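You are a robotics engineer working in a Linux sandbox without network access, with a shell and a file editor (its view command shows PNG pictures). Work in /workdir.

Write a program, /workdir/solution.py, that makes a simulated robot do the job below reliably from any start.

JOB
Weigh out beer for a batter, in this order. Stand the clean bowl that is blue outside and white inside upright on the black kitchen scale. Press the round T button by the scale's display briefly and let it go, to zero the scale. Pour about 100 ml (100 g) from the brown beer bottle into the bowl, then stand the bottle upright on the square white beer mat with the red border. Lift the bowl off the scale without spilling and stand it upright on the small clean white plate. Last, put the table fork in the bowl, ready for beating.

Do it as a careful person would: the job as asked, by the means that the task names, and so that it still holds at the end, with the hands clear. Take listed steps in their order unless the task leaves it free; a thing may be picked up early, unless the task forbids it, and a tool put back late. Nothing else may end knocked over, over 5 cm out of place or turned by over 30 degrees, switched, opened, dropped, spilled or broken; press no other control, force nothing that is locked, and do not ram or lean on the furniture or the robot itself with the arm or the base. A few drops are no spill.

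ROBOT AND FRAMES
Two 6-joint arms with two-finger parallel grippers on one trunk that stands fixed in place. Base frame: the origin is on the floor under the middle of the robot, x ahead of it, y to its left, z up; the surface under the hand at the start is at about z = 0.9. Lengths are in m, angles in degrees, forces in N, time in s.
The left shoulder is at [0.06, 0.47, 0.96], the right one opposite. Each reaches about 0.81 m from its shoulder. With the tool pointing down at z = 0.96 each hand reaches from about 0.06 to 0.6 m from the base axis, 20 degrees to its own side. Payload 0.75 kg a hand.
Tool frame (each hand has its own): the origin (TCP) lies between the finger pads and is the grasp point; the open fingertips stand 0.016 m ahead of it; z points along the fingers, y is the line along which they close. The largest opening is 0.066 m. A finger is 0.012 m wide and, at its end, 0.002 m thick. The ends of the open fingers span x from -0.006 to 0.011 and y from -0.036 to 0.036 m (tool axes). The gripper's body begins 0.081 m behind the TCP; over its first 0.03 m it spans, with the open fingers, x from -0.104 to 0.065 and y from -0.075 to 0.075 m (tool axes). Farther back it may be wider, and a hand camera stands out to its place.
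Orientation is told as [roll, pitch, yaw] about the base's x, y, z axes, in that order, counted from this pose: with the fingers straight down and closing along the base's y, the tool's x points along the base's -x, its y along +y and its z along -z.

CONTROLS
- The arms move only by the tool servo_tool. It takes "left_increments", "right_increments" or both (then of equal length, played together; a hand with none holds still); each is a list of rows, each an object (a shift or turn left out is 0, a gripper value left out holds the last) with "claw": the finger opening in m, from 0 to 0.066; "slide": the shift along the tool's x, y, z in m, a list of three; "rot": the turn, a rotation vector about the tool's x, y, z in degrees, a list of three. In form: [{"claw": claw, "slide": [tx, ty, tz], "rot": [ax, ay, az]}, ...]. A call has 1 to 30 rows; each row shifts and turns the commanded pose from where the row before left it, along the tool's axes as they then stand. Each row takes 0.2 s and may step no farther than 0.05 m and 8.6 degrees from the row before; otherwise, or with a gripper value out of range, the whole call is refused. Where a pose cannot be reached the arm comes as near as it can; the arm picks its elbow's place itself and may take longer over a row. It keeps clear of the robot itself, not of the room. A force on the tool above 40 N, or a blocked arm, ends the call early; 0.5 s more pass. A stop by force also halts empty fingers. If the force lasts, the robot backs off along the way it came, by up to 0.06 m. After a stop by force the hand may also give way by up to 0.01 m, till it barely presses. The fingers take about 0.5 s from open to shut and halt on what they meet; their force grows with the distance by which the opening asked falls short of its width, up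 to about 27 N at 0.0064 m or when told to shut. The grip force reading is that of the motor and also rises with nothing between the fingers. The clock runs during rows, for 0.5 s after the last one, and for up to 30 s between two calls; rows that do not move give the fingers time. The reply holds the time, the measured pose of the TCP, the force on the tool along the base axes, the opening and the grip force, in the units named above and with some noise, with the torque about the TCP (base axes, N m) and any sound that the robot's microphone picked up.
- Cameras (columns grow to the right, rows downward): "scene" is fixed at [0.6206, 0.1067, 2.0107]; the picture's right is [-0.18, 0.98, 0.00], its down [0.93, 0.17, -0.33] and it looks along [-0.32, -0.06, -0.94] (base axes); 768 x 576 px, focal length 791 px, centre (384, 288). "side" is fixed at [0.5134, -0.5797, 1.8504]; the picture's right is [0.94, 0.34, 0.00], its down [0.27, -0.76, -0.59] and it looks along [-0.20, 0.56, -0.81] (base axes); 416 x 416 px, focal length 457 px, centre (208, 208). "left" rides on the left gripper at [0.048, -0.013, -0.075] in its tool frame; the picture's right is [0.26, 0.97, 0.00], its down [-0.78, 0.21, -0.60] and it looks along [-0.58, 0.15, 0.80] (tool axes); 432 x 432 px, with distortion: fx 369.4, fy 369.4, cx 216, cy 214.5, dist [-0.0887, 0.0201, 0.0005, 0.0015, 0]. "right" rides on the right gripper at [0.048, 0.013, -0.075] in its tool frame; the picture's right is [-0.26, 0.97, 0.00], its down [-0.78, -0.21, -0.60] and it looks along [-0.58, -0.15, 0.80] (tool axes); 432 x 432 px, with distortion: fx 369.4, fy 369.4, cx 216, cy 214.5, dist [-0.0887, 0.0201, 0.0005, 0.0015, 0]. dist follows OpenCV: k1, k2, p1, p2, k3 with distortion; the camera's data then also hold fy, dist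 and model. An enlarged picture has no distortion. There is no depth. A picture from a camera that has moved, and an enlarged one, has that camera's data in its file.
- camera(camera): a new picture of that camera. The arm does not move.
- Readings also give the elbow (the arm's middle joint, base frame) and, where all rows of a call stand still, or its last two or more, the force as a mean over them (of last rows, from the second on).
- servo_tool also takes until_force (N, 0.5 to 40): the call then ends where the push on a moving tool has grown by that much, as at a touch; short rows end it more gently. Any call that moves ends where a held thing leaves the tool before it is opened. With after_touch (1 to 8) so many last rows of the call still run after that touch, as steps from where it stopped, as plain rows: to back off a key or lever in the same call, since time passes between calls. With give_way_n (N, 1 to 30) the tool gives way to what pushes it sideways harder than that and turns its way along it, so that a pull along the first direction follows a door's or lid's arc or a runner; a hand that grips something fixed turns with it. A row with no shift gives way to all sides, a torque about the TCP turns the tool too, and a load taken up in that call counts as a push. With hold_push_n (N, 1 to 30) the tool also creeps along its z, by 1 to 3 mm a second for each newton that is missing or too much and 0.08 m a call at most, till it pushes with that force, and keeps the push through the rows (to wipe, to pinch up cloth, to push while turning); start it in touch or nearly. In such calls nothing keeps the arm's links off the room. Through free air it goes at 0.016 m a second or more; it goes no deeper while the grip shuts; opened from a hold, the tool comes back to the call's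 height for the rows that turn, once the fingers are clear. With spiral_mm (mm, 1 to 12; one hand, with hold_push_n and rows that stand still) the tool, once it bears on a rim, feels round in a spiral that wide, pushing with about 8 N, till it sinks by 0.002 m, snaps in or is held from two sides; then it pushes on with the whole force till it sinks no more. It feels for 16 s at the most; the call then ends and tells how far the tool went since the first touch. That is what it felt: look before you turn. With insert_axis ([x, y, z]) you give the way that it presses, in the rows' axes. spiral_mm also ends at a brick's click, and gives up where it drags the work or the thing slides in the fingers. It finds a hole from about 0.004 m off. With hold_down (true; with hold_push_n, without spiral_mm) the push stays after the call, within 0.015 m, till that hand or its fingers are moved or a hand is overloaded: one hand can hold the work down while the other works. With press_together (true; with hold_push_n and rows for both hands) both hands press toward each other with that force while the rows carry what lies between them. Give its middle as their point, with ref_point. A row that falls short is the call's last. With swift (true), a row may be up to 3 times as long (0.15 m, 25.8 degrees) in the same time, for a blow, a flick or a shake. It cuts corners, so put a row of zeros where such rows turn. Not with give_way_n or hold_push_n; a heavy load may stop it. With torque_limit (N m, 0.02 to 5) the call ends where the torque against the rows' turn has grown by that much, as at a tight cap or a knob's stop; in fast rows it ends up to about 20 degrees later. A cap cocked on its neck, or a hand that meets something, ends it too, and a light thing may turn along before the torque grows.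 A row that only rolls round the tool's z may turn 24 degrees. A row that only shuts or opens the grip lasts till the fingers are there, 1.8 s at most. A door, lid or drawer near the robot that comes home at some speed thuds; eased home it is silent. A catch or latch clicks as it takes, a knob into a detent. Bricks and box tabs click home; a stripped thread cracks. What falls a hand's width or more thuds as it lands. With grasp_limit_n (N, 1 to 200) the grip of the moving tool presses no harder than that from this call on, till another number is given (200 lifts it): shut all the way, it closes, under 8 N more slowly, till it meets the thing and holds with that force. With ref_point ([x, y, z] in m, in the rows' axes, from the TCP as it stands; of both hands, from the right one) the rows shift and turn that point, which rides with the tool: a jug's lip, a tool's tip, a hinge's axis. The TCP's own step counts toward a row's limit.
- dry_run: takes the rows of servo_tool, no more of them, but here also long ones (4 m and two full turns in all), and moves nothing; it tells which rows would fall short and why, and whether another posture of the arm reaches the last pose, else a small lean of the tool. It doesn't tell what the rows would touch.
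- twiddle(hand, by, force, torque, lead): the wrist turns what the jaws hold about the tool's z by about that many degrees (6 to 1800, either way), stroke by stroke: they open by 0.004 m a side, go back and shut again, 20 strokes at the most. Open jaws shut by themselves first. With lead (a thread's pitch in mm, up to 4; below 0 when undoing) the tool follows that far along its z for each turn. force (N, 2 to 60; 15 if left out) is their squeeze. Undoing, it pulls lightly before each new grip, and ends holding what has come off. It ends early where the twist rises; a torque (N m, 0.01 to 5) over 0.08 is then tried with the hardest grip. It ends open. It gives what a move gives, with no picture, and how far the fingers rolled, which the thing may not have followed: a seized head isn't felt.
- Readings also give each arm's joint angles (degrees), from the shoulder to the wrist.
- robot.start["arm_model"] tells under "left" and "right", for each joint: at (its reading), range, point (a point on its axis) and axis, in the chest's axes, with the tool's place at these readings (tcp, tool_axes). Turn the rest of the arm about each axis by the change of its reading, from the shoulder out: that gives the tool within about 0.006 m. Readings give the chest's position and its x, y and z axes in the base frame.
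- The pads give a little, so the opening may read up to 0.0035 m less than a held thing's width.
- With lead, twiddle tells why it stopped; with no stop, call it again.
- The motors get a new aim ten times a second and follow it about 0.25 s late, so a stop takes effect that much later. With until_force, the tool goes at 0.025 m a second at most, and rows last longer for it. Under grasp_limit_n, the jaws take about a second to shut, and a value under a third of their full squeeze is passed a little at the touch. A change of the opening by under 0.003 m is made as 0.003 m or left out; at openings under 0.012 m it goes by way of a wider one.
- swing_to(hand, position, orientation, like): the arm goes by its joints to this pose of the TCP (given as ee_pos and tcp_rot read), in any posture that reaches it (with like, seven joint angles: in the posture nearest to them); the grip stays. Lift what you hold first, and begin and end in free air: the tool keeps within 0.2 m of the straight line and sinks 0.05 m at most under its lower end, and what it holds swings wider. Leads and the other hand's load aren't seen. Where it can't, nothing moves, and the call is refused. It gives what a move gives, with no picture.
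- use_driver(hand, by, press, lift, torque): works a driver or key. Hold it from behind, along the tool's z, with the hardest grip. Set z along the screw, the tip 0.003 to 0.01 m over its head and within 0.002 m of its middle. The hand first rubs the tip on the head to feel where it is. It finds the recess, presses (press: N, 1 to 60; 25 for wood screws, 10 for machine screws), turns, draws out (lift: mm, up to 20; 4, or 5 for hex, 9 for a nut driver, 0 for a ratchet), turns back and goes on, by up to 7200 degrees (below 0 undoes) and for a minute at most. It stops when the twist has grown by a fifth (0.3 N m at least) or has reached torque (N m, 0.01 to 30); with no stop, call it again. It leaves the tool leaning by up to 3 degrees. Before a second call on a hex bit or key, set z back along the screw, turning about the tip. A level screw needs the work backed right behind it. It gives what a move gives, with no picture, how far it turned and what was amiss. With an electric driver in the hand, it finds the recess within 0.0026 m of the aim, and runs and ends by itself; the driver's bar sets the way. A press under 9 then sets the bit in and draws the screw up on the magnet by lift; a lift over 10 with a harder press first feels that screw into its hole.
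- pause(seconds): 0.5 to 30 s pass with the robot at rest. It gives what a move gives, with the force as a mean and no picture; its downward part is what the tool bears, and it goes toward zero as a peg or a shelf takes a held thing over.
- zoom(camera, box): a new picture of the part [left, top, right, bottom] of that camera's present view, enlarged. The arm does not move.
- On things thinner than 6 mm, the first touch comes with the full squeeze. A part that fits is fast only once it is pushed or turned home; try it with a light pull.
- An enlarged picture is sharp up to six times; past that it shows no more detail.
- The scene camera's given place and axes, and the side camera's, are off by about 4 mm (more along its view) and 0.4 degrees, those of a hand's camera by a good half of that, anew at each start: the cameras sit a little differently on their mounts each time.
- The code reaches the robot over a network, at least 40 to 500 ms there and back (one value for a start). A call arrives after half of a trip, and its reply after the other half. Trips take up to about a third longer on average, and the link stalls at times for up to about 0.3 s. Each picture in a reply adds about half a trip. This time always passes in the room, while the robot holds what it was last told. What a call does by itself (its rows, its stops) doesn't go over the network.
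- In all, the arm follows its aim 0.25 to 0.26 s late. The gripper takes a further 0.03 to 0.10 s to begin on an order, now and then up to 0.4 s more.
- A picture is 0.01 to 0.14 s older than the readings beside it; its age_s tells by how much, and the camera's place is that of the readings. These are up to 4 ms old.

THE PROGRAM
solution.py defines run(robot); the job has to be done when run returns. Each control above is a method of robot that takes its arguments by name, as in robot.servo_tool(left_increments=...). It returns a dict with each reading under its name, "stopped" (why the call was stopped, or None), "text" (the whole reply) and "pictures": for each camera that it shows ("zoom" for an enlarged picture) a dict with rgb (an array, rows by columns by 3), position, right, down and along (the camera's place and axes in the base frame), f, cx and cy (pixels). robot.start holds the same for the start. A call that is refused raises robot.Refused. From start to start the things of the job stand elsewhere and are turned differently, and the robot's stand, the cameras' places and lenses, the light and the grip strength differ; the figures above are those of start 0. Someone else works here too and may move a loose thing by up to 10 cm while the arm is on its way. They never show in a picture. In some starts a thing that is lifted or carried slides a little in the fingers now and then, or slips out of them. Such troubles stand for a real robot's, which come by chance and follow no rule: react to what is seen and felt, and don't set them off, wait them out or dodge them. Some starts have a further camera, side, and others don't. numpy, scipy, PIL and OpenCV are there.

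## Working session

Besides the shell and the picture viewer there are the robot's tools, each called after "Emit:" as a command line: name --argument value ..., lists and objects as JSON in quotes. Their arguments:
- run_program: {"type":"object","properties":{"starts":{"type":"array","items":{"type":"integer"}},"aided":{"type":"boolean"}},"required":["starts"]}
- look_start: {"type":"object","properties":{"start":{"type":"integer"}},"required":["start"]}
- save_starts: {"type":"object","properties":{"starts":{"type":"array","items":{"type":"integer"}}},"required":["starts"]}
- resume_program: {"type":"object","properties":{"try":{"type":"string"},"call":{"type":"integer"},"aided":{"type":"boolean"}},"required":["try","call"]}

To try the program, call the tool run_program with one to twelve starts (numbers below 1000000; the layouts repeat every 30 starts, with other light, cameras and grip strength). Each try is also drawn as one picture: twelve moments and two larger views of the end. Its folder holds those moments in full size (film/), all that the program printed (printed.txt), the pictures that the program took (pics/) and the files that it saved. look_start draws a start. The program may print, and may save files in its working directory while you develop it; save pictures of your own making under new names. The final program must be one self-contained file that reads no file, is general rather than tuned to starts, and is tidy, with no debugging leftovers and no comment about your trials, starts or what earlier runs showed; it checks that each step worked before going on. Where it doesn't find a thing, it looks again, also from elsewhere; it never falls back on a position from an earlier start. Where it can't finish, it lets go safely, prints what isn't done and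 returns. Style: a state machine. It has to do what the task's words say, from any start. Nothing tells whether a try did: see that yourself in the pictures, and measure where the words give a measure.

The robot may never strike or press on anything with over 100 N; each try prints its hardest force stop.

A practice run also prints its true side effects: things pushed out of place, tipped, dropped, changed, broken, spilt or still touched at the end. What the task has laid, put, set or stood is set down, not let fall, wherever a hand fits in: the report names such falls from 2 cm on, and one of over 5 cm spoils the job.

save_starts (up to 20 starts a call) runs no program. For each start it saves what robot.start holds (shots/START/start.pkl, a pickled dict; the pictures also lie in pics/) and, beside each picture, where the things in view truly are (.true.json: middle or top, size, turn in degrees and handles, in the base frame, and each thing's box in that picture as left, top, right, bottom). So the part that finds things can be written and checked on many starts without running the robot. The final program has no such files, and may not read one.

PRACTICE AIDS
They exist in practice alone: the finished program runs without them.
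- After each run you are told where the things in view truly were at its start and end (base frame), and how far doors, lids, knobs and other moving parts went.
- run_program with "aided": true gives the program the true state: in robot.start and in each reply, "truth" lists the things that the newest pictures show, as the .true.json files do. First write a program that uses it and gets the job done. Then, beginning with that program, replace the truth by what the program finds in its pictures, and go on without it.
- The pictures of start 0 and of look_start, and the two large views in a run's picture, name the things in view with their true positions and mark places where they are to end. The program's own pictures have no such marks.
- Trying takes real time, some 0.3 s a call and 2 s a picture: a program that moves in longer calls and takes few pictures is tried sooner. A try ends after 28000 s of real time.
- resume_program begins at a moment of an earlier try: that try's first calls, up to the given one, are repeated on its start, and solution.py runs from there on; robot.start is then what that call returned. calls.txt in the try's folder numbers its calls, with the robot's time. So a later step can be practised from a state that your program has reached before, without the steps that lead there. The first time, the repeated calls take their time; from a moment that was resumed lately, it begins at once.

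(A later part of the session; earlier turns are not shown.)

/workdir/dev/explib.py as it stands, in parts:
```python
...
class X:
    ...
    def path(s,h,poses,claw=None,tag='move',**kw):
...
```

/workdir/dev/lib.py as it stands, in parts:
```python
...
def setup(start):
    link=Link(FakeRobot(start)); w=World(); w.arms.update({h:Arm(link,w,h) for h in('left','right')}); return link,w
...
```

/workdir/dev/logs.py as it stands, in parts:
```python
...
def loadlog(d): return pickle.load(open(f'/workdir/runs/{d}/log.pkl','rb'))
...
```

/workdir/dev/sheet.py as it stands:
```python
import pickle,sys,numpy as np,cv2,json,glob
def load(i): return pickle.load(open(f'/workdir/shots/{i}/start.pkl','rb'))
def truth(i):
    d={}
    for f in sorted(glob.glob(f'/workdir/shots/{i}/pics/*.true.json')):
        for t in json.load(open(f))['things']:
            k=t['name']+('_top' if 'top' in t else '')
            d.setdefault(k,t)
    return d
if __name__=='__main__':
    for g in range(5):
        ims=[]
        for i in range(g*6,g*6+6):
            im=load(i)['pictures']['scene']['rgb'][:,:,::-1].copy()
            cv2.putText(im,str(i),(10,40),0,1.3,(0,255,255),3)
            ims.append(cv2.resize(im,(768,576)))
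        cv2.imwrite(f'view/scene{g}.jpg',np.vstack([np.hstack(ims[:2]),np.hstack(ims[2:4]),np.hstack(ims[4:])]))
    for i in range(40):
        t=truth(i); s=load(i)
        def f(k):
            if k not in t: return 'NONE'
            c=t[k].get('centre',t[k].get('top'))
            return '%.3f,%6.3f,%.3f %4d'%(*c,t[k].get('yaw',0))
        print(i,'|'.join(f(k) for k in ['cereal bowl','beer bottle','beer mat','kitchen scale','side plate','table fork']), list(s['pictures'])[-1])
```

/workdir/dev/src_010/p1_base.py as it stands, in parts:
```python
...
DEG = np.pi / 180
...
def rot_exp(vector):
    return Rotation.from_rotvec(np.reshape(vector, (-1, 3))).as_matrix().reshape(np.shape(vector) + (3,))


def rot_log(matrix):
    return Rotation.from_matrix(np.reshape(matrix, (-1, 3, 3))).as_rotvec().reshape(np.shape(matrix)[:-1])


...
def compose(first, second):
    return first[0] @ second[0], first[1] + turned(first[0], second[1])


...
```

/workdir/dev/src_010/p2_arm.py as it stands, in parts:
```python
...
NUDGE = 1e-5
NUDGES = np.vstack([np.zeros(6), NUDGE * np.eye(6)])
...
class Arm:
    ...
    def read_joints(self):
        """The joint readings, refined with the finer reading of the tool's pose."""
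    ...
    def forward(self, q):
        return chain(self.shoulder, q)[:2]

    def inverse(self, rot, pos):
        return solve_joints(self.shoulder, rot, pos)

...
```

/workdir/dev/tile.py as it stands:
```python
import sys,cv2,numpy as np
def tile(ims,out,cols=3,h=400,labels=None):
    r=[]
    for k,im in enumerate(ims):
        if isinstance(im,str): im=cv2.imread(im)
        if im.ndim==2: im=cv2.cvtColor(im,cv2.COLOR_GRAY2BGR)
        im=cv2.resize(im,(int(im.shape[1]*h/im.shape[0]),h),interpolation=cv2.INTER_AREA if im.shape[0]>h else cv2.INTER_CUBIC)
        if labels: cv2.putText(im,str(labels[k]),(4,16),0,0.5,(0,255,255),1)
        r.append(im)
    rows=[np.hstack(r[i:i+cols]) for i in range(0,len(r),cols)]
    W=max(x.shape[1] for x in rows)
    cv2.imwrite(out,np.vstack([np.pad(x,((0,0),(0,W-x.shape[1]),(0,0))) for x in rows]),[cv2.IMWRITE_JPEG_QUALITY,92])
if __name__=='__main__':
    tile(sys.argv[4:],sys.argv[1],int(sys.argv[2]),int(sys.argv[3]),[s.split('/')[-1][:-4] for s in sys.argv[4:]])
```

Emit:
run_program --starts '[13,2,6,10,17,18]' --aided true

```text
start 13: the program ran to its end; ended at 308 s after 209 calls; force stops 0; side effects: none; picture: runs/010_start13/film.png
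truly, at the start (base frame, m): cereal bowl middle [0.427, 0.113, 0.934], turned -169.0 degrees; kitchen scale pan top [0.428, -0.09, 0.918], turned -90.0 degrees; kitchen scale tare button middle [0.324, -0.145, 0.919], slid to -0.0 (shut 0.0, open 0.002); beer bottle middle [0.576, 0.124, 1.004], turned -90.0 degrees; beer mat middle [0.298, 0.368, 0.901], turned 7.0 degrees; side plate top [0.42, -0.29, 0.906], turned -90.0 degrees; table fork middle [0.28, -0.337, 0.907], turned 99.0 degrees; kitchen scale middle [0.41, -0.09, 0.909], turned -90.0 degrees; side plate middle [0.42, -0.29, 0.91], turned -90.0 degrees
truly, at the end (base frame, m): cereal bowl middle [0.421, -0.293, 0.94], turned 140.0 degrees; kitchen scale pan top [0.428, -0.09, 0.918], turned -90.0 degrees; kitchen scale tare button middle [0.324, -0.145, 0.919], slid to -0.0 (shut 0.0, open 0.002); beer bottle middle [0.301, 0.367, 1.005], turned -61.0 degrees; beer mat middle [0.298, 0.368, 0.901], turned 7.0 degrees; side plate top [0.42, -0.29, 0.906], turned -90.0 degrees; table fork middle [0.445, -0.343, 0.964], turned 118.0 degrees; sink plug middle [0.365, 0.63, 0.913], turned -90.0 degrees; dish brush middle [0.371, -0.755, 0.916], turned 0.0 degrees
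truly, parts that move: kitchen scale tare button slides from 0 (shut) to 2 (open) mm: -0 at the start, -0 to -0 on the way, -0 at the end; sprayer plunger slides from 0 (shut) to 85 (open) mm: 0 at the start, 0 to 0 on the way, 0 at the end; soap pump slides from 0 (shut) to 11 (open) mm: -0 at the start, -0 to -0 on the way, -0 at the end; relief valve slides from 0 (shut) to 8 (open) mm: -0 at the start, -0 to -0 on the way, -0 at the end

start 2: the program ran to its end; ended at 323 s after 213 calls; force stops 0; side effects: none; picture: runs/010_start2/film.png
truly, at the start (base frame, m): cereal bowl middle [0.322, 0.146, 0.934], turned 9.0 degrees; kitchen scale pan top [0.428, -0.09, 0.918], turned -90.0 degrees; kitchen scale tare button middle [0.324, -0.145, 0.919], slid to -0.0 (shut 0.0, open 0.002); beer bottle middle [0.529, 0.074, 1.004], turned -172.0 degrees; beer mat middle [0.315, 0.349, 0.901], turned -128.0 degrees; side plate top [0.42, -0.29, 0.906], turned -90.0 degrees; table fork middle [0.28, -0.269, 0.907], turned -90.0 degrees; side plate middle [0.42, -0.29, 0.91], turned -90.0 degrees; kitchen scale middle [0.41, -0.09, 0.909], turned -90.0 degrees; dish brush middle [0.371, -0.755, 0.916], turned 0.0 degrees; relief valve middle [0.628, -0.563, 0.96], slid to -0.0 (shut 0.0, open 0.008); sprayer plunger middle [0.615, -0.579, 0.928], slid to 0.0 (shut 0.0, open 0.085); sprayer pump head middle [0.639, -0.472, 0.945], turned -5.0 degrees; funnel middle [0.605, -0.715, 0.962], turned -90.0 degrees
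truly, at the end (base frame, m): cereal bowl middle [0.421, -0.295, 0.94], turned -43.0 degrees; kitchen scale pan top [0.428, -0.09, 0.918], turned -90.0 degrees; kitchen scale tare button middle [0.324, -0.145, 0.919], slid to -0.0 (shut 0.0, open 0.002); beer bottle middle [0.318, 0.347, 1.005], turned -139.0 degrees; beer mat middle [0.315, 0.349, 0.901], turned -128.0 degrees; side plate top [0.42, -0.29, 0.906], turned -90.0 degrees; table fork middle [0.447, -0.25, 0.964], turned -120.0 degrees; sink plug middle [0.365, 0.63, 0.913], turned -90.0 degrees; dish brush middle [0.371, -0.755, 0.916], turned 0.0 degrees
truly, parts that move: kitchen scale tare button slides from 0 (shut) to 2 (open) mm: -0 at the start, -0 to -0 on the way, -0 at the end; relief valve slides from 0 (shut) to 8 (open) mm: -0 at the start, -0 to -0 on the way, -0 at the end; sprayer plunger slides from 0 (shut) to 85 (open) mm: 0 at the start, 0 to 0 on the way, 0 at the end; soap pump slides from 0 (shut) to 11 (open) mm: -0 at the start, -0 to -0 on the way, -0 at the end; thumb lever turns from 0 (shut) to 14 (open) degrees: -0 at the start, -0 to -0 on the way, -0 at the end

start 6: the program ran to its end; ended at 411 s after 202 calls; force stops 0; side effects: none; picture: runs/010_start6/film.png
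truly, at the start (base frame, m): cereal bowl middle [0.42, 0.124, 0.934], turned 35.0 degrees; kitchen scale pan top [0.528, -0.14, 0.918], turned -90.0 degrees; kitchen scale tare button middle [0.424, -0.195, 0.919], slid to -0.0 (shut 0.0, open 0.002); beer bottle middle [0.611, 0.083, 1.004], turned 29.0 degrees; beer mat middle [0.4, 0.323, 0.901], turned 16.0 degrees; side plate top [0.52, -0.34, 0.906], turned -90.0 degrees; table fork middle [0.38, -0.319, 0.907], turned -90.0 degrees; sink plug middle [0.465, 0.58, 0.913], turned -90.0 degrees; kitchen scale middle [0.51, -0.14, 0.909], turned -90.0 degrees; spoon middle [0.475, 0.75, 0.909], turned -78.0 degrees; side plate middle [0.52, -0.34, 0.91], turned -90.0 degrees; dishwasher power button middle [0.357, -0.248, 0.771], slid to -0.0 (shut 0.0, open 0.002)
truly, at the end (base frame, m): cereal bowl middle [0.519, -0.345, 0.94], turned -25.0 degrees; kitchen scale pan top [0.528, -0.14, 0.918], turned -90.0 degrees; kitchen scale tare button middle [0.424, -0.195, 0.919], slid to -0.0 (shut 0.0, open 0.002); beer bottle middle [0.399, 0.318, 1.005], turned 71.0 degrees; beer mat middle [0.4, 0.323, 0.901], turned 16.0 degrees; side plate top [0.52, -0.34, 0.906], turned -90.0 degrees; table fork middle [0.545, -0.303, 0.964], turned -120.0 degrees; dish brush middle [0.471, -0.805, 0.916], turned 0.0 degrees
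truly, parts that move: kitchen scale tare button slides from 0 (shut) to 2 (open) mm: -0 at the start, -0 to -0 on the way, -0 at the end; dishwasher power button slides from 0 (shut) to 2 (open) mm: -0 at the start, -0 to -0 on the way, -0 at the end; dishwasher program dial turns from 0 (shut) to 240 (open) degrees: 0 at the start, 0 to 0 on the way, 0 at the end; sprayer plunger slides from 0 (shut) to 85 (open) mm: 0 at the start, 0 to 0 on the way, 0 at the end; dishwasher start button slides from 0 (shut) to 2 (open) mm: -0 at the start, -0 to -0 on the way, -0 at the end

start 10: the program ran to its end; ended at 372 s after 232 calls; force stops 0; side effects: none; picture: runs/010_start10/film.png
truly, at the start (base frame, m): cereal bowl middle [0.337, 0.165, 0.934], turned -102.0 degrees; kitchen scale pan top [0.428, -0.04, 0.918], turned -90.0 degrees; kitchen scale tare button middle [0.324, -0.095, 0.919], slid to -0.0 (shut 0.0, open 0.002); beer bottle middle [0.548, 0.138, 1.004], turned -29.0 degrees; beer mat middle [0.267, 0.392, 0.901], turned -175.0 degrees; side plate top [0.42, -0.24, 0.906], turned -90.0 degrees; table fork middle [0.28, -0.219, 0.907], turned -90.0 degrees; dish brush middle [0.371, -0.705, 0.916], turned 0.0 degrees; side plate middle [0.42, -0.24, 0.91], turned -90.0 degrees; kitchen scale middle [0.41, -0.04, 0.909], turned -90.0 degrees; relief valve middle [0.628, -0.513, 0.96], slid to -0.0 (shut 0.0, open 0.008); sprayer plunger middle [0.615, -0.529, 0.928], slid to 0.0 (shut 0.0, open 0.085); sprayer pump head middle [0.639, -0.422, 0.945], turned -5.0 degrees; funnel middle [0.605, -0.665, 0.962], turned -90.0 degrees; patterned tumbler middle [0.652, 0.109, 0.946], turned -78.0 degrees
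truly, at the end (base frame, m): cereal bowl middle [0.421, -0.243, 0.94], turned -130.0 degrees; kitchen scale pan top [0.428, -0.04, 0.918], turned -90.0 degrees; kitchen scale tare button middle [0.324, -0.095, 0.919], slid to -0.0 (shut 0.0, open 0.002); beer bottle middle [0.275, 0.392, 1.005], turned 10.0 degrees; beer mat middle [0.267, 0.392, 0.901], turned -175.0 degrees; side plate top [0.42, -0.24, 0.906], turned -90.0 degrees; table fork middle [0.446, -0.2, 0.963], turned -120.0 degrees; sink plug middle [0.365, 0.68, 0.913], turned -90.0 degrees; spoon middle [0.375, 0.85, 0.909], turned -78.0 degrees; dish brush middle [0.371, -0.705, 0.916], turned 0.0 degrees
truly, parts that move: kitchen scale tare button slides from 0 (shut) to 2 (open) mm: -0 at the start, -0 to -0 on the way, -0 at the end; relief valve slides from 0 (shut) to 8 (open) mm: -0 at the start, -0 to -0 on the way, -0 at the end; sprayer plunger slides from 0 (shut) to 85 (open) mm: 0 at the start, 0 to 0 on the way, 0 at the end; dishwasher program dial turns from 0 (shut) to 240 (open) degrees: 0 at the start, 0 to 0 on the way, 0 at the end; soap pump slides from 0 (shut) to 11 (open) mm: -0 at the start, -0 to -0 on the way, -0 at the end; dishwasher start button slides from 0 (shut) to 2 (open) mm: -0 at the start, -0 to -0 on the way, -0 at the end

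start 17: the program ran to its end; ended at 211 s after 138 calls; force stops 8, the hardest at 40 N; side effects: beer is still touched; beer does not stay where it was left; picture: runs/010_start17/film.png
truly, at the start (base frame, m): cereal bowl middle [0.412, 0.066, 0.934], turned -178.0 degrees; kitchen scale pan top [0.528, -0.14, 0.918], turned -90.0 degrees; kitchen scale tare button middle [0.424, -0.195, 0.919], slid to -0.0 (shut 0.0, open 0.002); beer bottle middle [0.616, 0.005, 1.004], turned 120.0 degrees; beer mat middle [0.43, 0.276, 0.901], turned -96.0 degrees; side plate top [0.52, -0.34, 0.906], turned -90.0 degrees; table fork middle [0.367, -0.469, 0.907], turned 89.0 degrees; sink plug middle [0.465, 0.58, 0.913], turned -90.0 degrees; kitchen scale middle [0.51, -0.14, 0.909], turned -90.0 degrees; spoon middle [0.475, 0.75, 0.909], turned -78.0 degrees; side plate middle [0.52, -0.34, 0.91], turned -90.0 degrees; dishwasher power button middle [0.357, -0.248, 0.771], slid to -0.0 (shut 0.0, open 0.002); dishwasher program dial middle [0.348, -0.308, 0.777], turned to 0.0 degrees (shut 0.0, open 240.0)
truly, at the end (base frame, m): cereal bowl middle [0.531, -0.137, 0.952], turned 152.0 degrees; kitchen scale pan top [0.528, -0.14, 0.918], turned -90.0 degrees; kitchen scale tare button middle [0.424, -0.195, 0.919], slid to -0.0 (shut 0.0, open 0.002); beer bottle middle [0.611, -0.009, 1.038], turned 121.0 degrees; beer mat middle [0.43, 0.276, 0.901], turned -96.0 degrees; side plate top [0.52, -0.34, 0.906], turned -90.0 degrees; table fork middle [0.367, -0.469, 0.907], turned 89.0 degrees; patterned tumbler middle [0.752, 0.009, 0.946], turned -78.0 degrees; kitchen scale middle [0.51, -0.14, 0.909], turned -90.0 degrees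; tall glass middle [0.81, 0.075, 0.964], turned -82.0 degrees; dish drainer middle [0.798, -0.227, 0.95], turned -90.0 degrees; onion scrap middle [0.71, 0.195, 0.751], turned -90.0 degrees; side plate middle [0.52, -0.34, 0.91], turned -90.0 degrees; soap dispenser middle [0.972, 0.13, 0.965], turned -86.0 degrees; dish brush middle [0.471, -0.805, 0.916], turned 0.0 degrees
truly, parts that move: kitchen scale tare button slides from 0 (shut) to 2 (open) mm: -0 at the start, -0 to -0 on the way, -0 at the end; dishwasher power button slides from 0 (shut) to 2 (open) mm: -0 at the start, -0 to -0 on the way, -0 at the end; dishwasher program dial turns from 0 (shut) to 240 (open) degrees: 0 at the start, 0 to 0 on the way, 0 at the end; relief valve slides from 0 (shut) to 8 (open) mm: -0 at the start, -0 to -0 on the way, -0 at the end; soap pump slides from 0 (shut) to 11 (open) mm: -0 at the start, -0 to -0 on the way, -0 at the end

start 18: the program ran to its end; ended at 425 s after 240 calls; force stops 0; side effects: none; picture: runs/010_start18/film.png
truly, at the start (base frame, m): cereal bowl middle [0.37, 0.14, 0.934], turned -90.0 degrees; kitchen scale pan top [0.428, -0.04, 0.918], turned -90.0 degrees; kitchen scale tare button middle [0.324, -0.095, 0.919], slid to -0.0 (shut 0.0, open 0.002); beer bottle middle [0.522, 0.137, 1.004], turned 109.0 degrees; beer mat middle [0.33, 0.288, 0.901], turned -154.0 degrees; side plate top [0.42, -0.24, 0.906], turned -90.0 degrees; table fork middle [0.28, -0.219, 0.907], turned -90.0 degrees; dish brush middle [0.371, -0.705, 0.916], turned 0.0 degrees; kitchen scale middle [0.41, -0.04, 0.909], turned -90.0 degrees; side plate middle [0.42, -0.24, 0.91], turned -90.0 degrees; relief valve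 middle [0.628, -0.513, 0.96], slid to -0.0 (shut 0.0, open 0.008); sprayer plunger middle [0.615, -0.529, 0.928], slid to 0.0 (shut 0.0, open 0.085); sprayer pump head middle [0.639, -0.422, 0.945], turned -5.0 degrees; funnel middle [0.605, -0.665, 0.962], turned -90.0 degrees; thumb lever middle [0.661, -0.53, 0.912], turned to -0.0 degrees (shut 0.0, open 14.0)
truly, at the end (base frame, m): cereal bowl middle [0.423, -0.241, 0.94], turned -144.0 degrees; kitchen scale pan top [0.428, -0.04, 0.918], turned -90.0 degrees; kitchen scale tare button middle [0.324, -0.095, 0.919], slid to -0.0 (shut 0.0, open 0.002); beer bottle middle [0.334, 0.29, 1.005], turned 128.0 degrees; beer mat middle [0.33, 0.288, 0.901], turned -154.0 degrees; side plate top [0.42, -0.24, 0.906], turned -90.0 degrees; table fork middle [0.45, -0.193, 0.964], turned -119.0 degrees; sink plug middle [0.365, 0.68, 0.913], turned -90.0 degrees; dish brush middle [0.371, -0.705, 0.916], turned 0.0 degrees; spoon middle [0.375, 0.85, 0.909], turned -78.0 degrees
truly, parts that move: kitchen scale tare button slides from 0 (shut) to 2 (open) mm: -0 at the start, -0 to -0 on the way, -0 at the end; relief valve slides from 0 (shut) to 8 (open) mm: -0 at the start, -0 to -0 on the way, -0 at the end; sprayer plunger slides from 0 (shut) to 85 (open) mm: 0 at the start, 0 to 0 on the way, 0 at the end; thumb lever turns from 0 (shut) to 14 (open) degrees: -0 at the start, -0 to -0 on the way, -0 at the end; dishwasher program dial turns from 0 (shut) to 240 (open) degrees: 0 at the start, 0 to 0 on the way, 0 at the end; soap pump slides from 0 (shut) to 11 (open) mm: -0 at the start, -0 to -0 on the way, -0 at the end; dishwasher door turns from 0 (shut) to 88 (open) degrees: -0 at the start, -0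 to -0 on the way, -0 at the end
```

```bash
cd /workdir; for s in 13 2 6 10 17 18; do echo == $s; cat runs/010_start$s/out.txt; done; cat runs/010_start17/printed.txt | head -30
```

```text
== 13
   0.0 s  survey
   6.3 s  calibrate
  54.1 s  bowl to scale
  97.5 s  zero scale
 122.7 s  pour
 197.0 s  bottle to mat
 224.7 s  bowl to plate
 251.4 s  trouble: the bowl is no longer in the hand
 271.4 s  fork to bowl
 306.0 s  inspect
Done: 98 g of beer, bottle on the mat, bowl on the plate, fork in the bowl.
== 2
   0.0 s  survey
   5.1 s  calibrate
  51.8 s  bowl to scale
 110.5 s  zero scale
 143.6 s  pour
 209.1 s  bottle to mat
 235.9 s  bowl to plate
 276.6 s  fork to bowl
 322.0 s  inspect
Done: 97 g of beer, bottle on the mat, bowl on the plate, fork in the bowl.
== 6
   0.0 s  survey
   5.8 s  calibrate
  61.2 s  bowl to scale
 128.3 s  zero scale
 167.7 s  pour
 271.2 s  bottle to mat
 303.4 s  bowl to plate
 354.4 s  fork to bowl
 405.5 s  inspect
Done: 104 g of beer, bottle on the mat, bowl on the plate, fork in the bowl.
== 10
   0.0 s  survey
   5.0 s  calibrate
  54.2 s  bowl to scale
  72.7 s  trouble: the bowl is not where it was
  93.4 s  bowl to scale
 146.1 s  zero scale
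 170.4 s  pour
 247.3 s  bottle to mat
 274.4 s  bowl to plate
 321.3 s  fork to bowl
 368.9 s  inspect
Done: 100 g of beer, bottle on the mat, bowl on the plate, fork in the bowl.
== 17
   0.0 s  survey
   5.3 s  calibrate
  54.9 s  bowl to scale
 113.9 s  zero scale
 148.6 s  pour
 172.1 s  trouble: the left arm stopped: stopped in row 6 (left hand): the force on the tool passed its limit at 40 N (the readings are from after the stop); the commanded pose is now the measured one
 173.2 s  pour
 178.7 s  trouble: the left arm stopped: stopped in row 6 (left hand): the force on the tool passed its limit at 40 N (the readings are from after the stop); the commanded pose is now the measured one
 179.8 s  pour
 185.1 s  trouble: the left arm stopped: stopped in row 6 (left hand): the force on the tool passed its limit at 40 N (the readings are from after the stop); the commanded pose is now the measured one
 186.2 s  pour
 191.7 s  trouble: the left arm stopped: stopped in row 6 (left hand): the force on the tool passed its limit at 40 N (the readings are from after the stop); the commanded pose is now the measured one
 192.8 s  pour
 198.1 s  trouble: the left arm stopped: stopped in row 6 (left hand): the force on the tool passed its limit at 40 N (the readings are from after the stop); the commanded pose is now the measured one
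 199.2 s  pour
 204.7 s  trouble: the left arm stopped: stopped in row 7 (left hand): the force on the tool passed its limit at 40 N (the readings are from after the stop); the commanded pose is now the measured one
 211.3 s  trouble: the left arm stopped: stopped in row 7 (left hand): the force on the tool passed its limit at 40 N (the readings are from after the stop); the commanded pose is now the measured one
Not done: beer poured; bottle on the mat; bowl on the plate; fork in the bowl; last look.
== 18
   0.0 s  survey
   5.5 s  calibrate
  56.2 s  bowl to scale
 107.8 s  zero scale
 134.9 s  pour
 224.8 s  bottle to mat
 254.3 s  bowl to plate
 286.1 s  trouble: the bowl is no longer in the hand
 310.9 s  bowl to plate
 369.8 s  fork to bowl
 420.9 s  inspect
Done: 101 g of beer, bottle on the mat, bowl on the plate, fork in the bowl.
```

View /workdir/runs/010_start17/film.png

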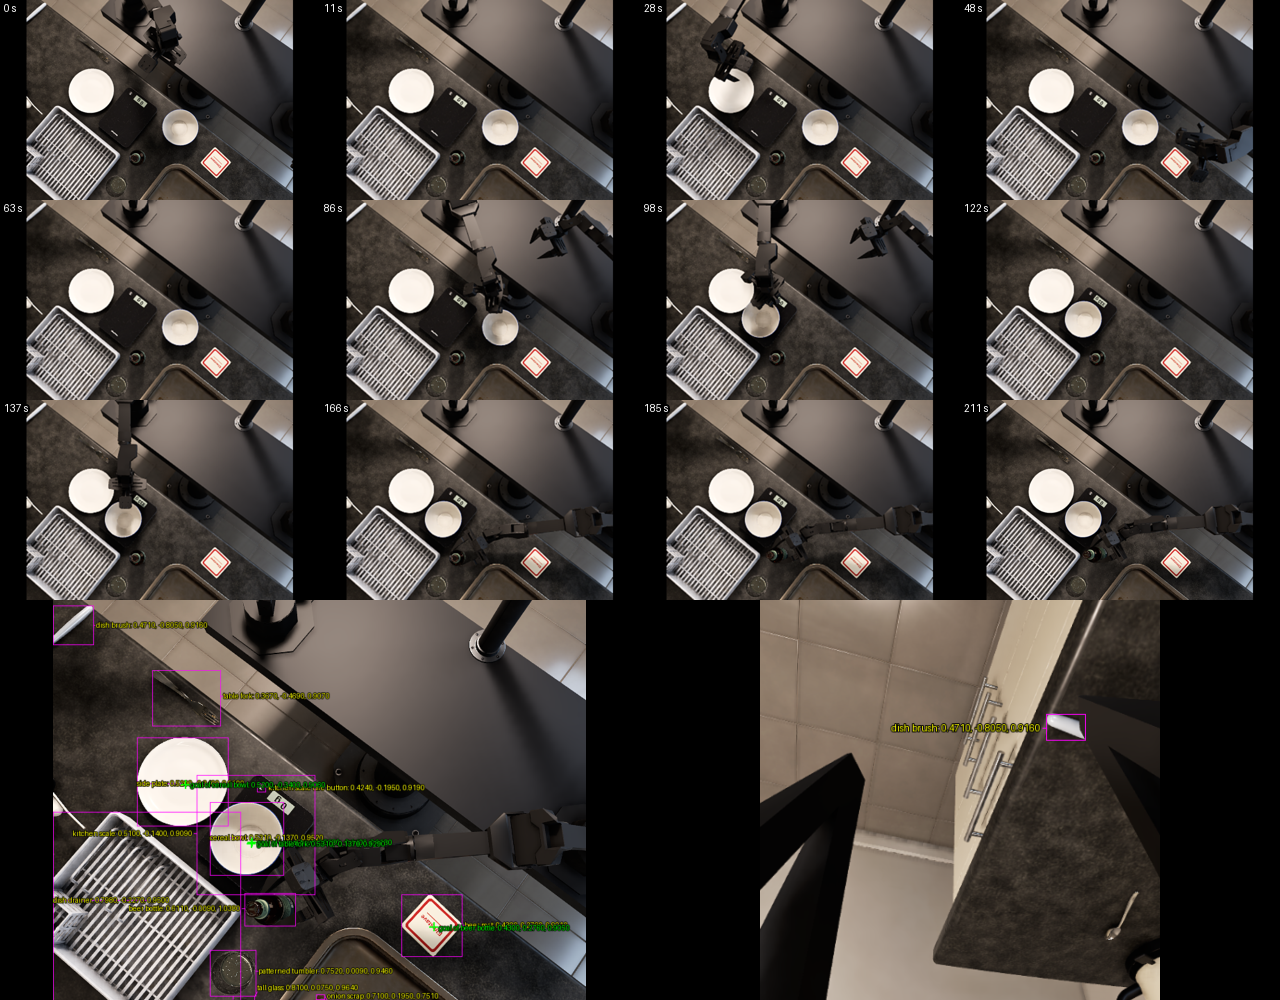

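```bash
cd /workdir; cat dev/lib.py dev/logs.py | head -80; cat > dev/t40.py <<'E'
import sys,pickle,numpy as np
np.set_printoptions(precision=3,suppress=True,linewidth=220)
L=pickle.load(open(f'/workdir/runs/{sys.argv[1]}/log.pkl','rb')); h=sys.argv[2]; a,b=int(sys.argv[3]),int(sys.argv[4])
for i,e in list(enumerate(L))[a:b]:
    s=e['state']; kw=e['kw']
    if 'left_ee_pos' not in e['r'] : continue
    if e['tag'].startswith('servo') and h+'_increments' not in kw: continue
    print(i,f"{s['time_s']:.1f}",'/'.join(e['extra']['stack'][-3:]) if e['extra'] else '',len(kw.get(h+'_increments',[])),np.array(s[h+'_ee_pos']),'q',np.round(s[h+'_joint angles']).astype(int)[[0,1,3,4,5,6]],'F',np.array(s[h+'_contact_force']),'w',s[h+'_width'],(e['r'].get('stopped') or '')[:18],e['r'].get('heard',''))
E
python3 dev/t40.py 010_start17 left 95 125
```

```text
import sys,glob; sys.path.insert(0,'/workdir/dev')
for f in sorted(glob.glob('/workdir/src/p*.py')): exec(compile(open(f).read(),f,'exec'))
from logs import *
from sheet import load,truth
from tile import tile
import time
np.set_printoptions(precision=4,suppress=True,linewidth=200)
NAMES={'plate':'side plate','bowl':'cereal bowl','mat':'beer mat','scale':'kitchen scale','bottle':'beer bottle','fork':'table fork'}
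class FakeRobot:
    def __init__(s,start): s.start=start
def setup(start):
    link=Link(FakeRobot(start)); w=World(); w.arms.update({h:Arm(link,w,h) for h in('left','right')}); return link,w
def view_of(link,w,e):
    link.readings={**link.readings,**e['state']}; c=e['kw']['camera'] if 'kw' in e else e['tag'].split()[1]
    v=View(c,pic(e),w.arms); w.admit(v); return v
def draw(w,v,k=2,things=None):
    im=np.clip(v.rgb[:,:,::-1],0,255).astype(np.uint8); free=w.free_of_cover(v)
    im=cv2.resize(im,None,fx=k,fy=k,interpolation=cv2.INTER_CUBIC)
    cs,_=cv2.findContours(cv2.resize(1-free,None,fx=k,fy=k,interpolation=0),cv2.RETR_LIST,cv2.CHAIN_APPROX_SIMPLE); cv2.drawContours(im,cs,-1,(255,128,0),1)
    for t in things or w.things:
        o=Outline(w,v,t,w.mean); off,f=o.measure(4)
        for a,vis,ff,r in zip(o.at,o.visible,f,off/o.noise):
            if v.within(a): cv2.circle(im,tuple(np.round((a+.5)*k-.5).astype(int)),2,(0,255,0) if ff and abs(r)<2.2 else (0,0,255) if vis else (255,0,255),-1)
    return im
import pickle,numpy as np,glob
def loadlog(d): return pickle.load(open(f'/workdir/runs/{d}/log.pkl','rb'))
def pic(e): return list(e['r']['pictures'].values())[0]
def find(L,tag): return [e for e in L if e['tag'].strip()==tag]
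def truths(r):
    t=r.get('truth',[]); t=t['things'] if isinstance(t,dict) else t
    return {a['name']+('_top' if 'top' in a else ''):a for a in t}
98 185.1 follow/command/call 12 [0.607 0.    0.997] q [ 48  46  58 -75  27  77] F [ 4.3 -6.   0.8] w 0.0562 stopped in row 6 ( 
108 191.7 follow/command/call 14 [ 0.604 -0.001  0.997] q [ 48  46  57 -71  28  72] F [ 4.4 -6.   1.2] w 0.0562 stopped in row 6 ( 
118 198.1 follow/command/call 14 [ 0.601 -0.003  1.   ] q [ 48  46  56 -67  30  68] F [ 3.9 -7.5  1.6] w 0.0562 stopped in row 6 ( 
```

```bash
cd /workdir; sed -i "s/\['stack'\]\[-3:\]/['stack'][-6:-3]/" dev/t40.py; python3 dev/t40.py 010_start17 left 58 100; python3 - <<'E'
import sys; sys.path.insert(0,'dev')
from lib import *
L=loadlog('010_start17')
for e in L:
    if e['r'].get('stopped'): print(e['r']['text']); print([ (np.round(r['slide'],4).tolist(),np.round(r['rot'],1).tolist()) for r in e['kw']['left_increments']]); break
E
```

```text
66 156.6 pour/take_bottle/travel 30 [0.603 0.216 1.069] q [  38   22   92 -105   46  114] F [ 0.9 -0.8  4.9] w 0.066  
67 159.5 pour/take_bottle/travel 11 [0.511 0.048 1.01 ] q [  52   26   96 -120   36  131] F [ 1.9 -0.3  5.2] w 0.066  
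69 161.5 take/go/move 4 [0.558 0.03  1.003] q [  49   34   83 -118   31  126] F [-13.9  13.2   2.1] w 0.066  
71 162.9 take/go/move 2 [0.586 0.018 0.998] q [  48   40   74 -115   29  122] F [-15.   13.1   1.8] w 0.066  
73 164.4 take_bottle/take/settle 2 [0.587 0.018 0.997] q [  48   40   74 -115   28  122] F [-14.   13.7   3.3] w 0.066  
74 165.9 take/go/move 4 [0.614 0.008 0.992] q [  46   46   64 -109   26  115] F [-16.6  15.4   3.7] w 0.066  
75 167.5 pour/take_bottle/take 1 [0.616 0.007 0.992] q [  46   46   64 -108   26  114] F [-13.5  14.1   3.9] w 0.0562  
76 169.2 take/shift/move 5 [0.618 0.006 1.003] q [ 46  46  60 -93  24  97] F [ 14.7 -16.4 -23.3] w 0.0562  
77 170.3 take_bottle/take/settle 6 [0.618 0.006 1.003] q [ 46  45  60 -92  24  97] F [-5.4  5.4  0.1] w 0.0562 stopped in row 3 ( 
78 172.1 run/pour/travel 10 [0.613 0.004 0.998] q [ 47  45  60 -86  25  90] F [-4.7  2.4  0.4] w 0.0562 stopped in row 6 ( 
88 178.7 run/pour/travel 12 [0.611 0.002 0.997] q [ 47  46  59 -83  26  86] F [ 3.8 -6.   0.2] w 0.0562 stopped in row 6 ( 
98 185.1 run/pour/travel 12 [0.607 0.    0.997] q [ 48  46  58 -75  27  77] F [ 4.3 -6.   0.8] w 0.0562 stopped in row 6 ( 
time_s: 170.3
left_ee_pos: [0.6177, 0.0059, 1.0027]
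left_tcp_rot: [8.0, -76.8, -29.4]
left_contact_force: [-5.4, 5.4, 0.1]
left_torque: [-0.01, -0.01, -0.1]
left_width: 0.0562
left_gripper_force: 32.9
left_joint angles: [46.3, 45.4, 0.0, 60.1, -92.4, 24.5, 96.8]
left_elbow: [0.236, 0.285, 1.1282]
right_ee_pos: [0.2048, -0.7244, 1.2014]
right_tcp_rot: [0.6, -2.4, -58.5]
right_contact_force: [2.3, -3.6, 6.5]
right_torque: [0.26, 0.26, -0.06]
right_width: 0.066
right_gripper_force: 0.1
right_joint angles: [-60.8, -8.0, 0.0, 71.1, 0.7, 114.6, -2.0]
right_elbow: [0.068, -0.485, 1.2651]
left joints allow a turn about the tool's z of: [270.0, -70.0]
chest position: [0.0, 0.0001, 0.9599]
chest axes: [[1.0, 0.0, -0.0001], [0.0, 1.0, 0.0], [0.0001, 0.0, 1.0]]
stops so far: 1, the hardest at 40 N
stopped in row 3 (left hand): the force on the tool passed its limit at 40 N (the readings are from after the stop); the commanded pose is now the measured one
[([0.0032, -0.0026, -0.002], [0.3, 0.3, 0.1]), ([-0.0069, 0.0002, -0.0023], [0.1, -0.5, -0.2]), ([-0.009, 0.0003, -0.003], [0.1, -0.7, -0.3]), ([-0.009, 0.0003, -0.003], [0.1, -0.7, -0.3]), ([-0.0069, 0.0002, -0.0023], [0.1, -0.5, -0.2]), ([-0.0028, 0.0001, -0.0009], [0.0, -0.2, -0.1])]
```

```bash
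cd /workdir; cat > dev/t41.py <<'E'
import sys; sys.path.insert(0,'dev')
from lib import *
run,h,a,b=sys.argv[1],sys.argv[2],int(sys.argv[3]),int(sys.argv[4])
L=loadlog(run); link,w=setup(L[0]['r']); arm=w.arms[h]
np.set_printoptions(precision=1)
for i,e in list(enumerate(L))[a:b]:
    if 'left_ee_pos' not in e['r'] or (e['tag'].startswith('servo') and h+'_increments' not in e['kw']): continue
    link.readings=e['state']; x=e['extra']; nx=L[i+1]['extra']
    q=arm.read_joints()
    rows=e['kw'].get(h+'_increments',[])
    pose=arm.forward(x['aim'][h])
    for r in rows: pose=compose(pose,(rot_exp(np.array(r['rot'])*DEG),np.array(r['slide'])))
    aim=arm.inverse(*pose)
    F=np.array(e['state'][h+'_contact_force']); Tq=np.array(e['state'][h+'_torque'])
    rots,pl=arm.forward(q+NUDGES); J=np.hstack([(pl[1:]-pl[0]),rot_log(rots[1:]@rots[0].T)])/NUDGE
    print(i,'/'.join(x['stack'][-6:-3])[-22:],len(rows),'q',q/DEG,'aim-q',(aim-q)/DEG,'tgt-q',(x['target'][h]-q)/DEG,'tau',J@np.r_[F,Tq],'F',F,(e['r'].get('stopped') or '')[:16])
E
python3 dev/t41.py 010_start17 left 66 100; python3 dev/t41.py 010_start6 left 66 85
```

```text
66 our/take_bottle/travel 30 q [ -38.4   22.    92.4  105.3   45.9 -114.6] aim-q [-0.  -0.5  0.3  0.8 -0.2 -0.5] tgt-q [-13.9   4.1   3.4  15.4 -10.1 -16.6] tau [ 0.  -2.7 -2.2  0.6  0.5 -0. ] F [ 0.9 -0.8  4.9] 
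67 our/take_bottle/travel 11 q [ -52.6   26.1   95.7  120.5   36.1 -131.4] aim-q [ 0.1 -0.4  0.1  0.6 -0.3 -0.1] tgt-q [ 0.2 -0.1  0.1  0.3 -0.2  0.1] tau [ 0.8 -3.2 -2.5  0.4  0.9 -0. ] F [ 1.9 -0.3  5.2] 
69 take/go/move 4 q [ -49.4   34.    83.2  118.4   31.3 -126.5] aim-q [ 0.2 -0.1 -1.2 -0.2 -0.   0.3] tgt-q [ 0.1  0.3 -0.3 -0.1  0.   0. ] tau [ 0.8 -2.3  2.2 -0.6  1.4 -0. ] F [-13.9  13.2   2.1] 
71 take/go/move 2 q [ -47.9   39.4   74.6  115.    28.6 -122. ] aim-q [ 0.3 -0.3 -1.2 -0.4 -0.1  0.6] tgt-q [ 0.1  0.2 -0.3 -0.3 -0.   0.3] tau [ 0.4 -2.2  2.1 -0.4  1.3  0. ] F [-15.   13.1   1.8] 
73 ake_bottle/take/settle 2 q [ -47.7   39.6   74.2  115.    28.5 -122. ] aim-q [ 0.2 -0.3 -1.1 -0.6  0.1  0.9] tgt-q [-0.  -0.1  0.1 -0.2  0.1  0.3] tau [ 1.2 -3.2  1.4 -0.4  1.6 -0. ] F [-14.   13.7   3.3] 
74 take/go/move 4 q [ -46.3   45.4   64.4  109.2   25.6 -114.8] aim-q [ 0.2 -0.3 -1.2 -0.8  0.1  1. ] tgt-q [-0.1 -0.  -0.  -0.4  0.2  0.4] tau [ 1.2 -3.5  1.3 -0.3  1.8  0. ] F [-16.6  15.4   3.7] 
75 pour/take_bottle/take 1 q [ -46.3   45.6   63.8  108.1   25.6 -113.7] aim-q [ 0.2 -0.6 -0.6  0.2  0.1  0. ] tgt-q [-0.1 -0.3  0.6  0.6  0.2 -0.6] tau [ 1.3 -3.6  0.7 -0.1  1.4  0. ] F [-13.5  14.1   3.9] 
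76 take/shift/move 5 q [-46.3  45.4  60.2  93.1  24.6 -97.4] aim-q [ 0.1 -7.1 -0.8  0.7 -0.3 -0.1] tgt-q [-0.1 -3.4  0.6  0.8 -0.1 -0.7] tau [-2.  17.7  8.1 -1.3 -2.2  0.1] F [ 14.7 -16.4 -23.3] 
77 ake_bottle/take/settle 6 q [-46.3  45.3  60.2  92.4  24.5 -96.9] aim-q [ -0.2 -10.5   0.5   2.5  -0.2  -1.7] tgt-q [-0.1 -3.4  0.6  1.5  0.  -1.2] tau [ 0.4 -0.4  0.9 -0.1  0.5  0. ] F [-5.4  5.4  0.1] stopped in row 3
78 run/pour/travel 10 q [-46.9  45.3  59.8  86.5  25.3 -90. ] aim-q [ -5.1 -16.7  14.2  11.4   7.6 -14.6] tgt-q [ -4.9 -13.1  14.4  10.8   7.2 -14.3] tau [-0.5 -0.4  0.5 -0.2  0.4 -0.1] F [-4.7  2.4  0.4] stopped in row 6
88 run/pour/travel 12 q [-47.2  45.4  59.2  82.8  25.9 -85.8] aim-q [ -4.8 -16.7  14.8  15.    7.  -18.7] tgt-q [ -4.6 -13.1  15.1  14.4   6.6 -18.4] tau [-1.1  0.2 -0.9  0.  -0.5 -0.1] F [ 3.8 -6.   0.2] stopped in row 6
98 run/pour/travel 12 q [-47.7  45.4  57.7  75.5  27.4 -77.4] aim-q [ -4.3 -16.8  16.3  22.3   5.5 -27.1] tgt-q [ -4.1 -13.2  16.6  21.7   5.1 -26.8] tau [-0.9 -0.2 -1.3  0.1 -0.5 -0.1] F [ 4.3 -6.   0.8] stopped in row 6
66 our/take_bottle/travel 30 q [ -48.9   22.5   98.3  100.9   54.4 -114.5] aim-q [ 0.  -0.3  0.   0.6 -0.3 -0.2] tgt-q [-5.6  1.6  1.5  5.6 -3.6 -6.2] tau [-0.6 -2.5 -2.3  0.8  0.4 -0.1] F [ 0.7 -2.5  4.7] 
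67 our/take_bottle/travel 6 q [ -54.5   24.1   99.8  106.5   50.7 -121. ] aim-q [-0.1 -0.4 -0.   0.3  0.1  0. ] tgt-q [ 0.  -0.1  0.  -0.   0.1  0.3] tau [ 0.4 -2.5 -1.4  0.5  1.   0. ] F [-0.9  1.1  4.2] 
69 take/go/move 4 q [ -49.8   30.4   90.4  107.4   46.1 -118.2] aim-q [ 0.2 -0.3 -0.8  0.5  0.1 -0.2] tgt-q [ 0.   0.1  0.   0.2  0.1 -0.4] tau [ 1.8 -2.2  1.8 -0.9  2.  -0.1] F [-10.8  11.2   2.3] 
71 take/go/move 2 q [ -47.3   34.7   83.8  107.1   43.3 -116.1] aim-q [ 0.  -0.3 -1.  -0.1  0.2  0.1] tgt-q [-0.1  0.1 -0.1 -0.   0.2 -0.2] tau [ 2.2 -2.   2.2 -0.8  2.2  0. ] F [-12.4  12.5   2.1] 
73 take/go/move 4 q [ -45.1   39.3   76.4  105.7   40.6 -113. ] aim-q [ 0.  -0.3 -0.9 -0.   0.3  0. ] tgt-q [-0.1  0.  -0.   0.   0.4 -0.2] tau [ 1.6 -2.2  2.2 -0.6  2.3  0.1] F [-15.   12.7   2.3] 
74 pour/take_bottle/take 1 q [ -45.1   39.4   76.2  105.6   40.5 -112.9] aim-q [ 0.  -0.4 -0.8  0.1  0.3 -0. ] tgt-q [-0.1 -0.   0.1  0.1  0.4 -0.3] tau [ 1.5 -2.5  1.5 -0.5  2.1  0. ] F [-13.1  11.1   2.8] 
75 take/shift/move 5 q [ -45.1   35.8   73.3   97.3   39.2 -102.1] aim-q [ 0.  -4.  -1.2  0.1  0.2  0.3] tgt-q [-0.1 -0.4 -0.1 -0.2  0.2 -0. ] tau [-0.6  9.   5.6 -1.4 -0.9  0.1] F [  0.8  -2.2 -13.6] 
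76 ake_bottle/take/settle 2 q [ -45.4   35.5   73.2   96.7   39.9 -101.8] aim-q [-0.1 -4.1 -1.1  0.4  0.2 -0.1] tgt-q [ 0.2 -0.1  0.1  0.3 -0.4 -0.3] tau [-0.1 10.   6.1 -1.5 -1.4  0.1] F [  2.8  -1.4 -14.7] 
77 run/pour/travel 6 q [-51.2  33.2  73.5  96.3  32.9 -99.2] aim-q [-0.1 -4.2 -0.3  0.7  0.  -0.1] tgt-q [ 0.2 -0.2  0.1  0.7 -0.2 -0.4] tau [-1.7  8.3  2.2 -0.6 -2.  -0.1] F [ 11.6 -14.6  -9.9] 
82 run/pour/move 2 q [-51.2  32.7  73.1  95.5  32.9 -98.4] aim-q [ 0.2 -2.6 -1.2  0.1 -0.2  0.4] tgt-q [ 0.2  0.3  0.   0.1 -0.3  0.2] tau [ 0.5  4.9  4.8 -1.   0.6  0.1] F [-5.7  5.4 -8.6] 
83 run/pour/tilt_through 16 q [-56.9  45.4  52.9  77.4  49.6 -32.7] aim-q [-0.1 -1.  -1.2  0.9  0.6  0.5] tgt-q [0.2 0.6 0.  0.5 0.2 0.2] tau [ 4.7  1.7  5.  -1.5  4.2 -0. ] F [-14.6  24.7  -5.8] 
```

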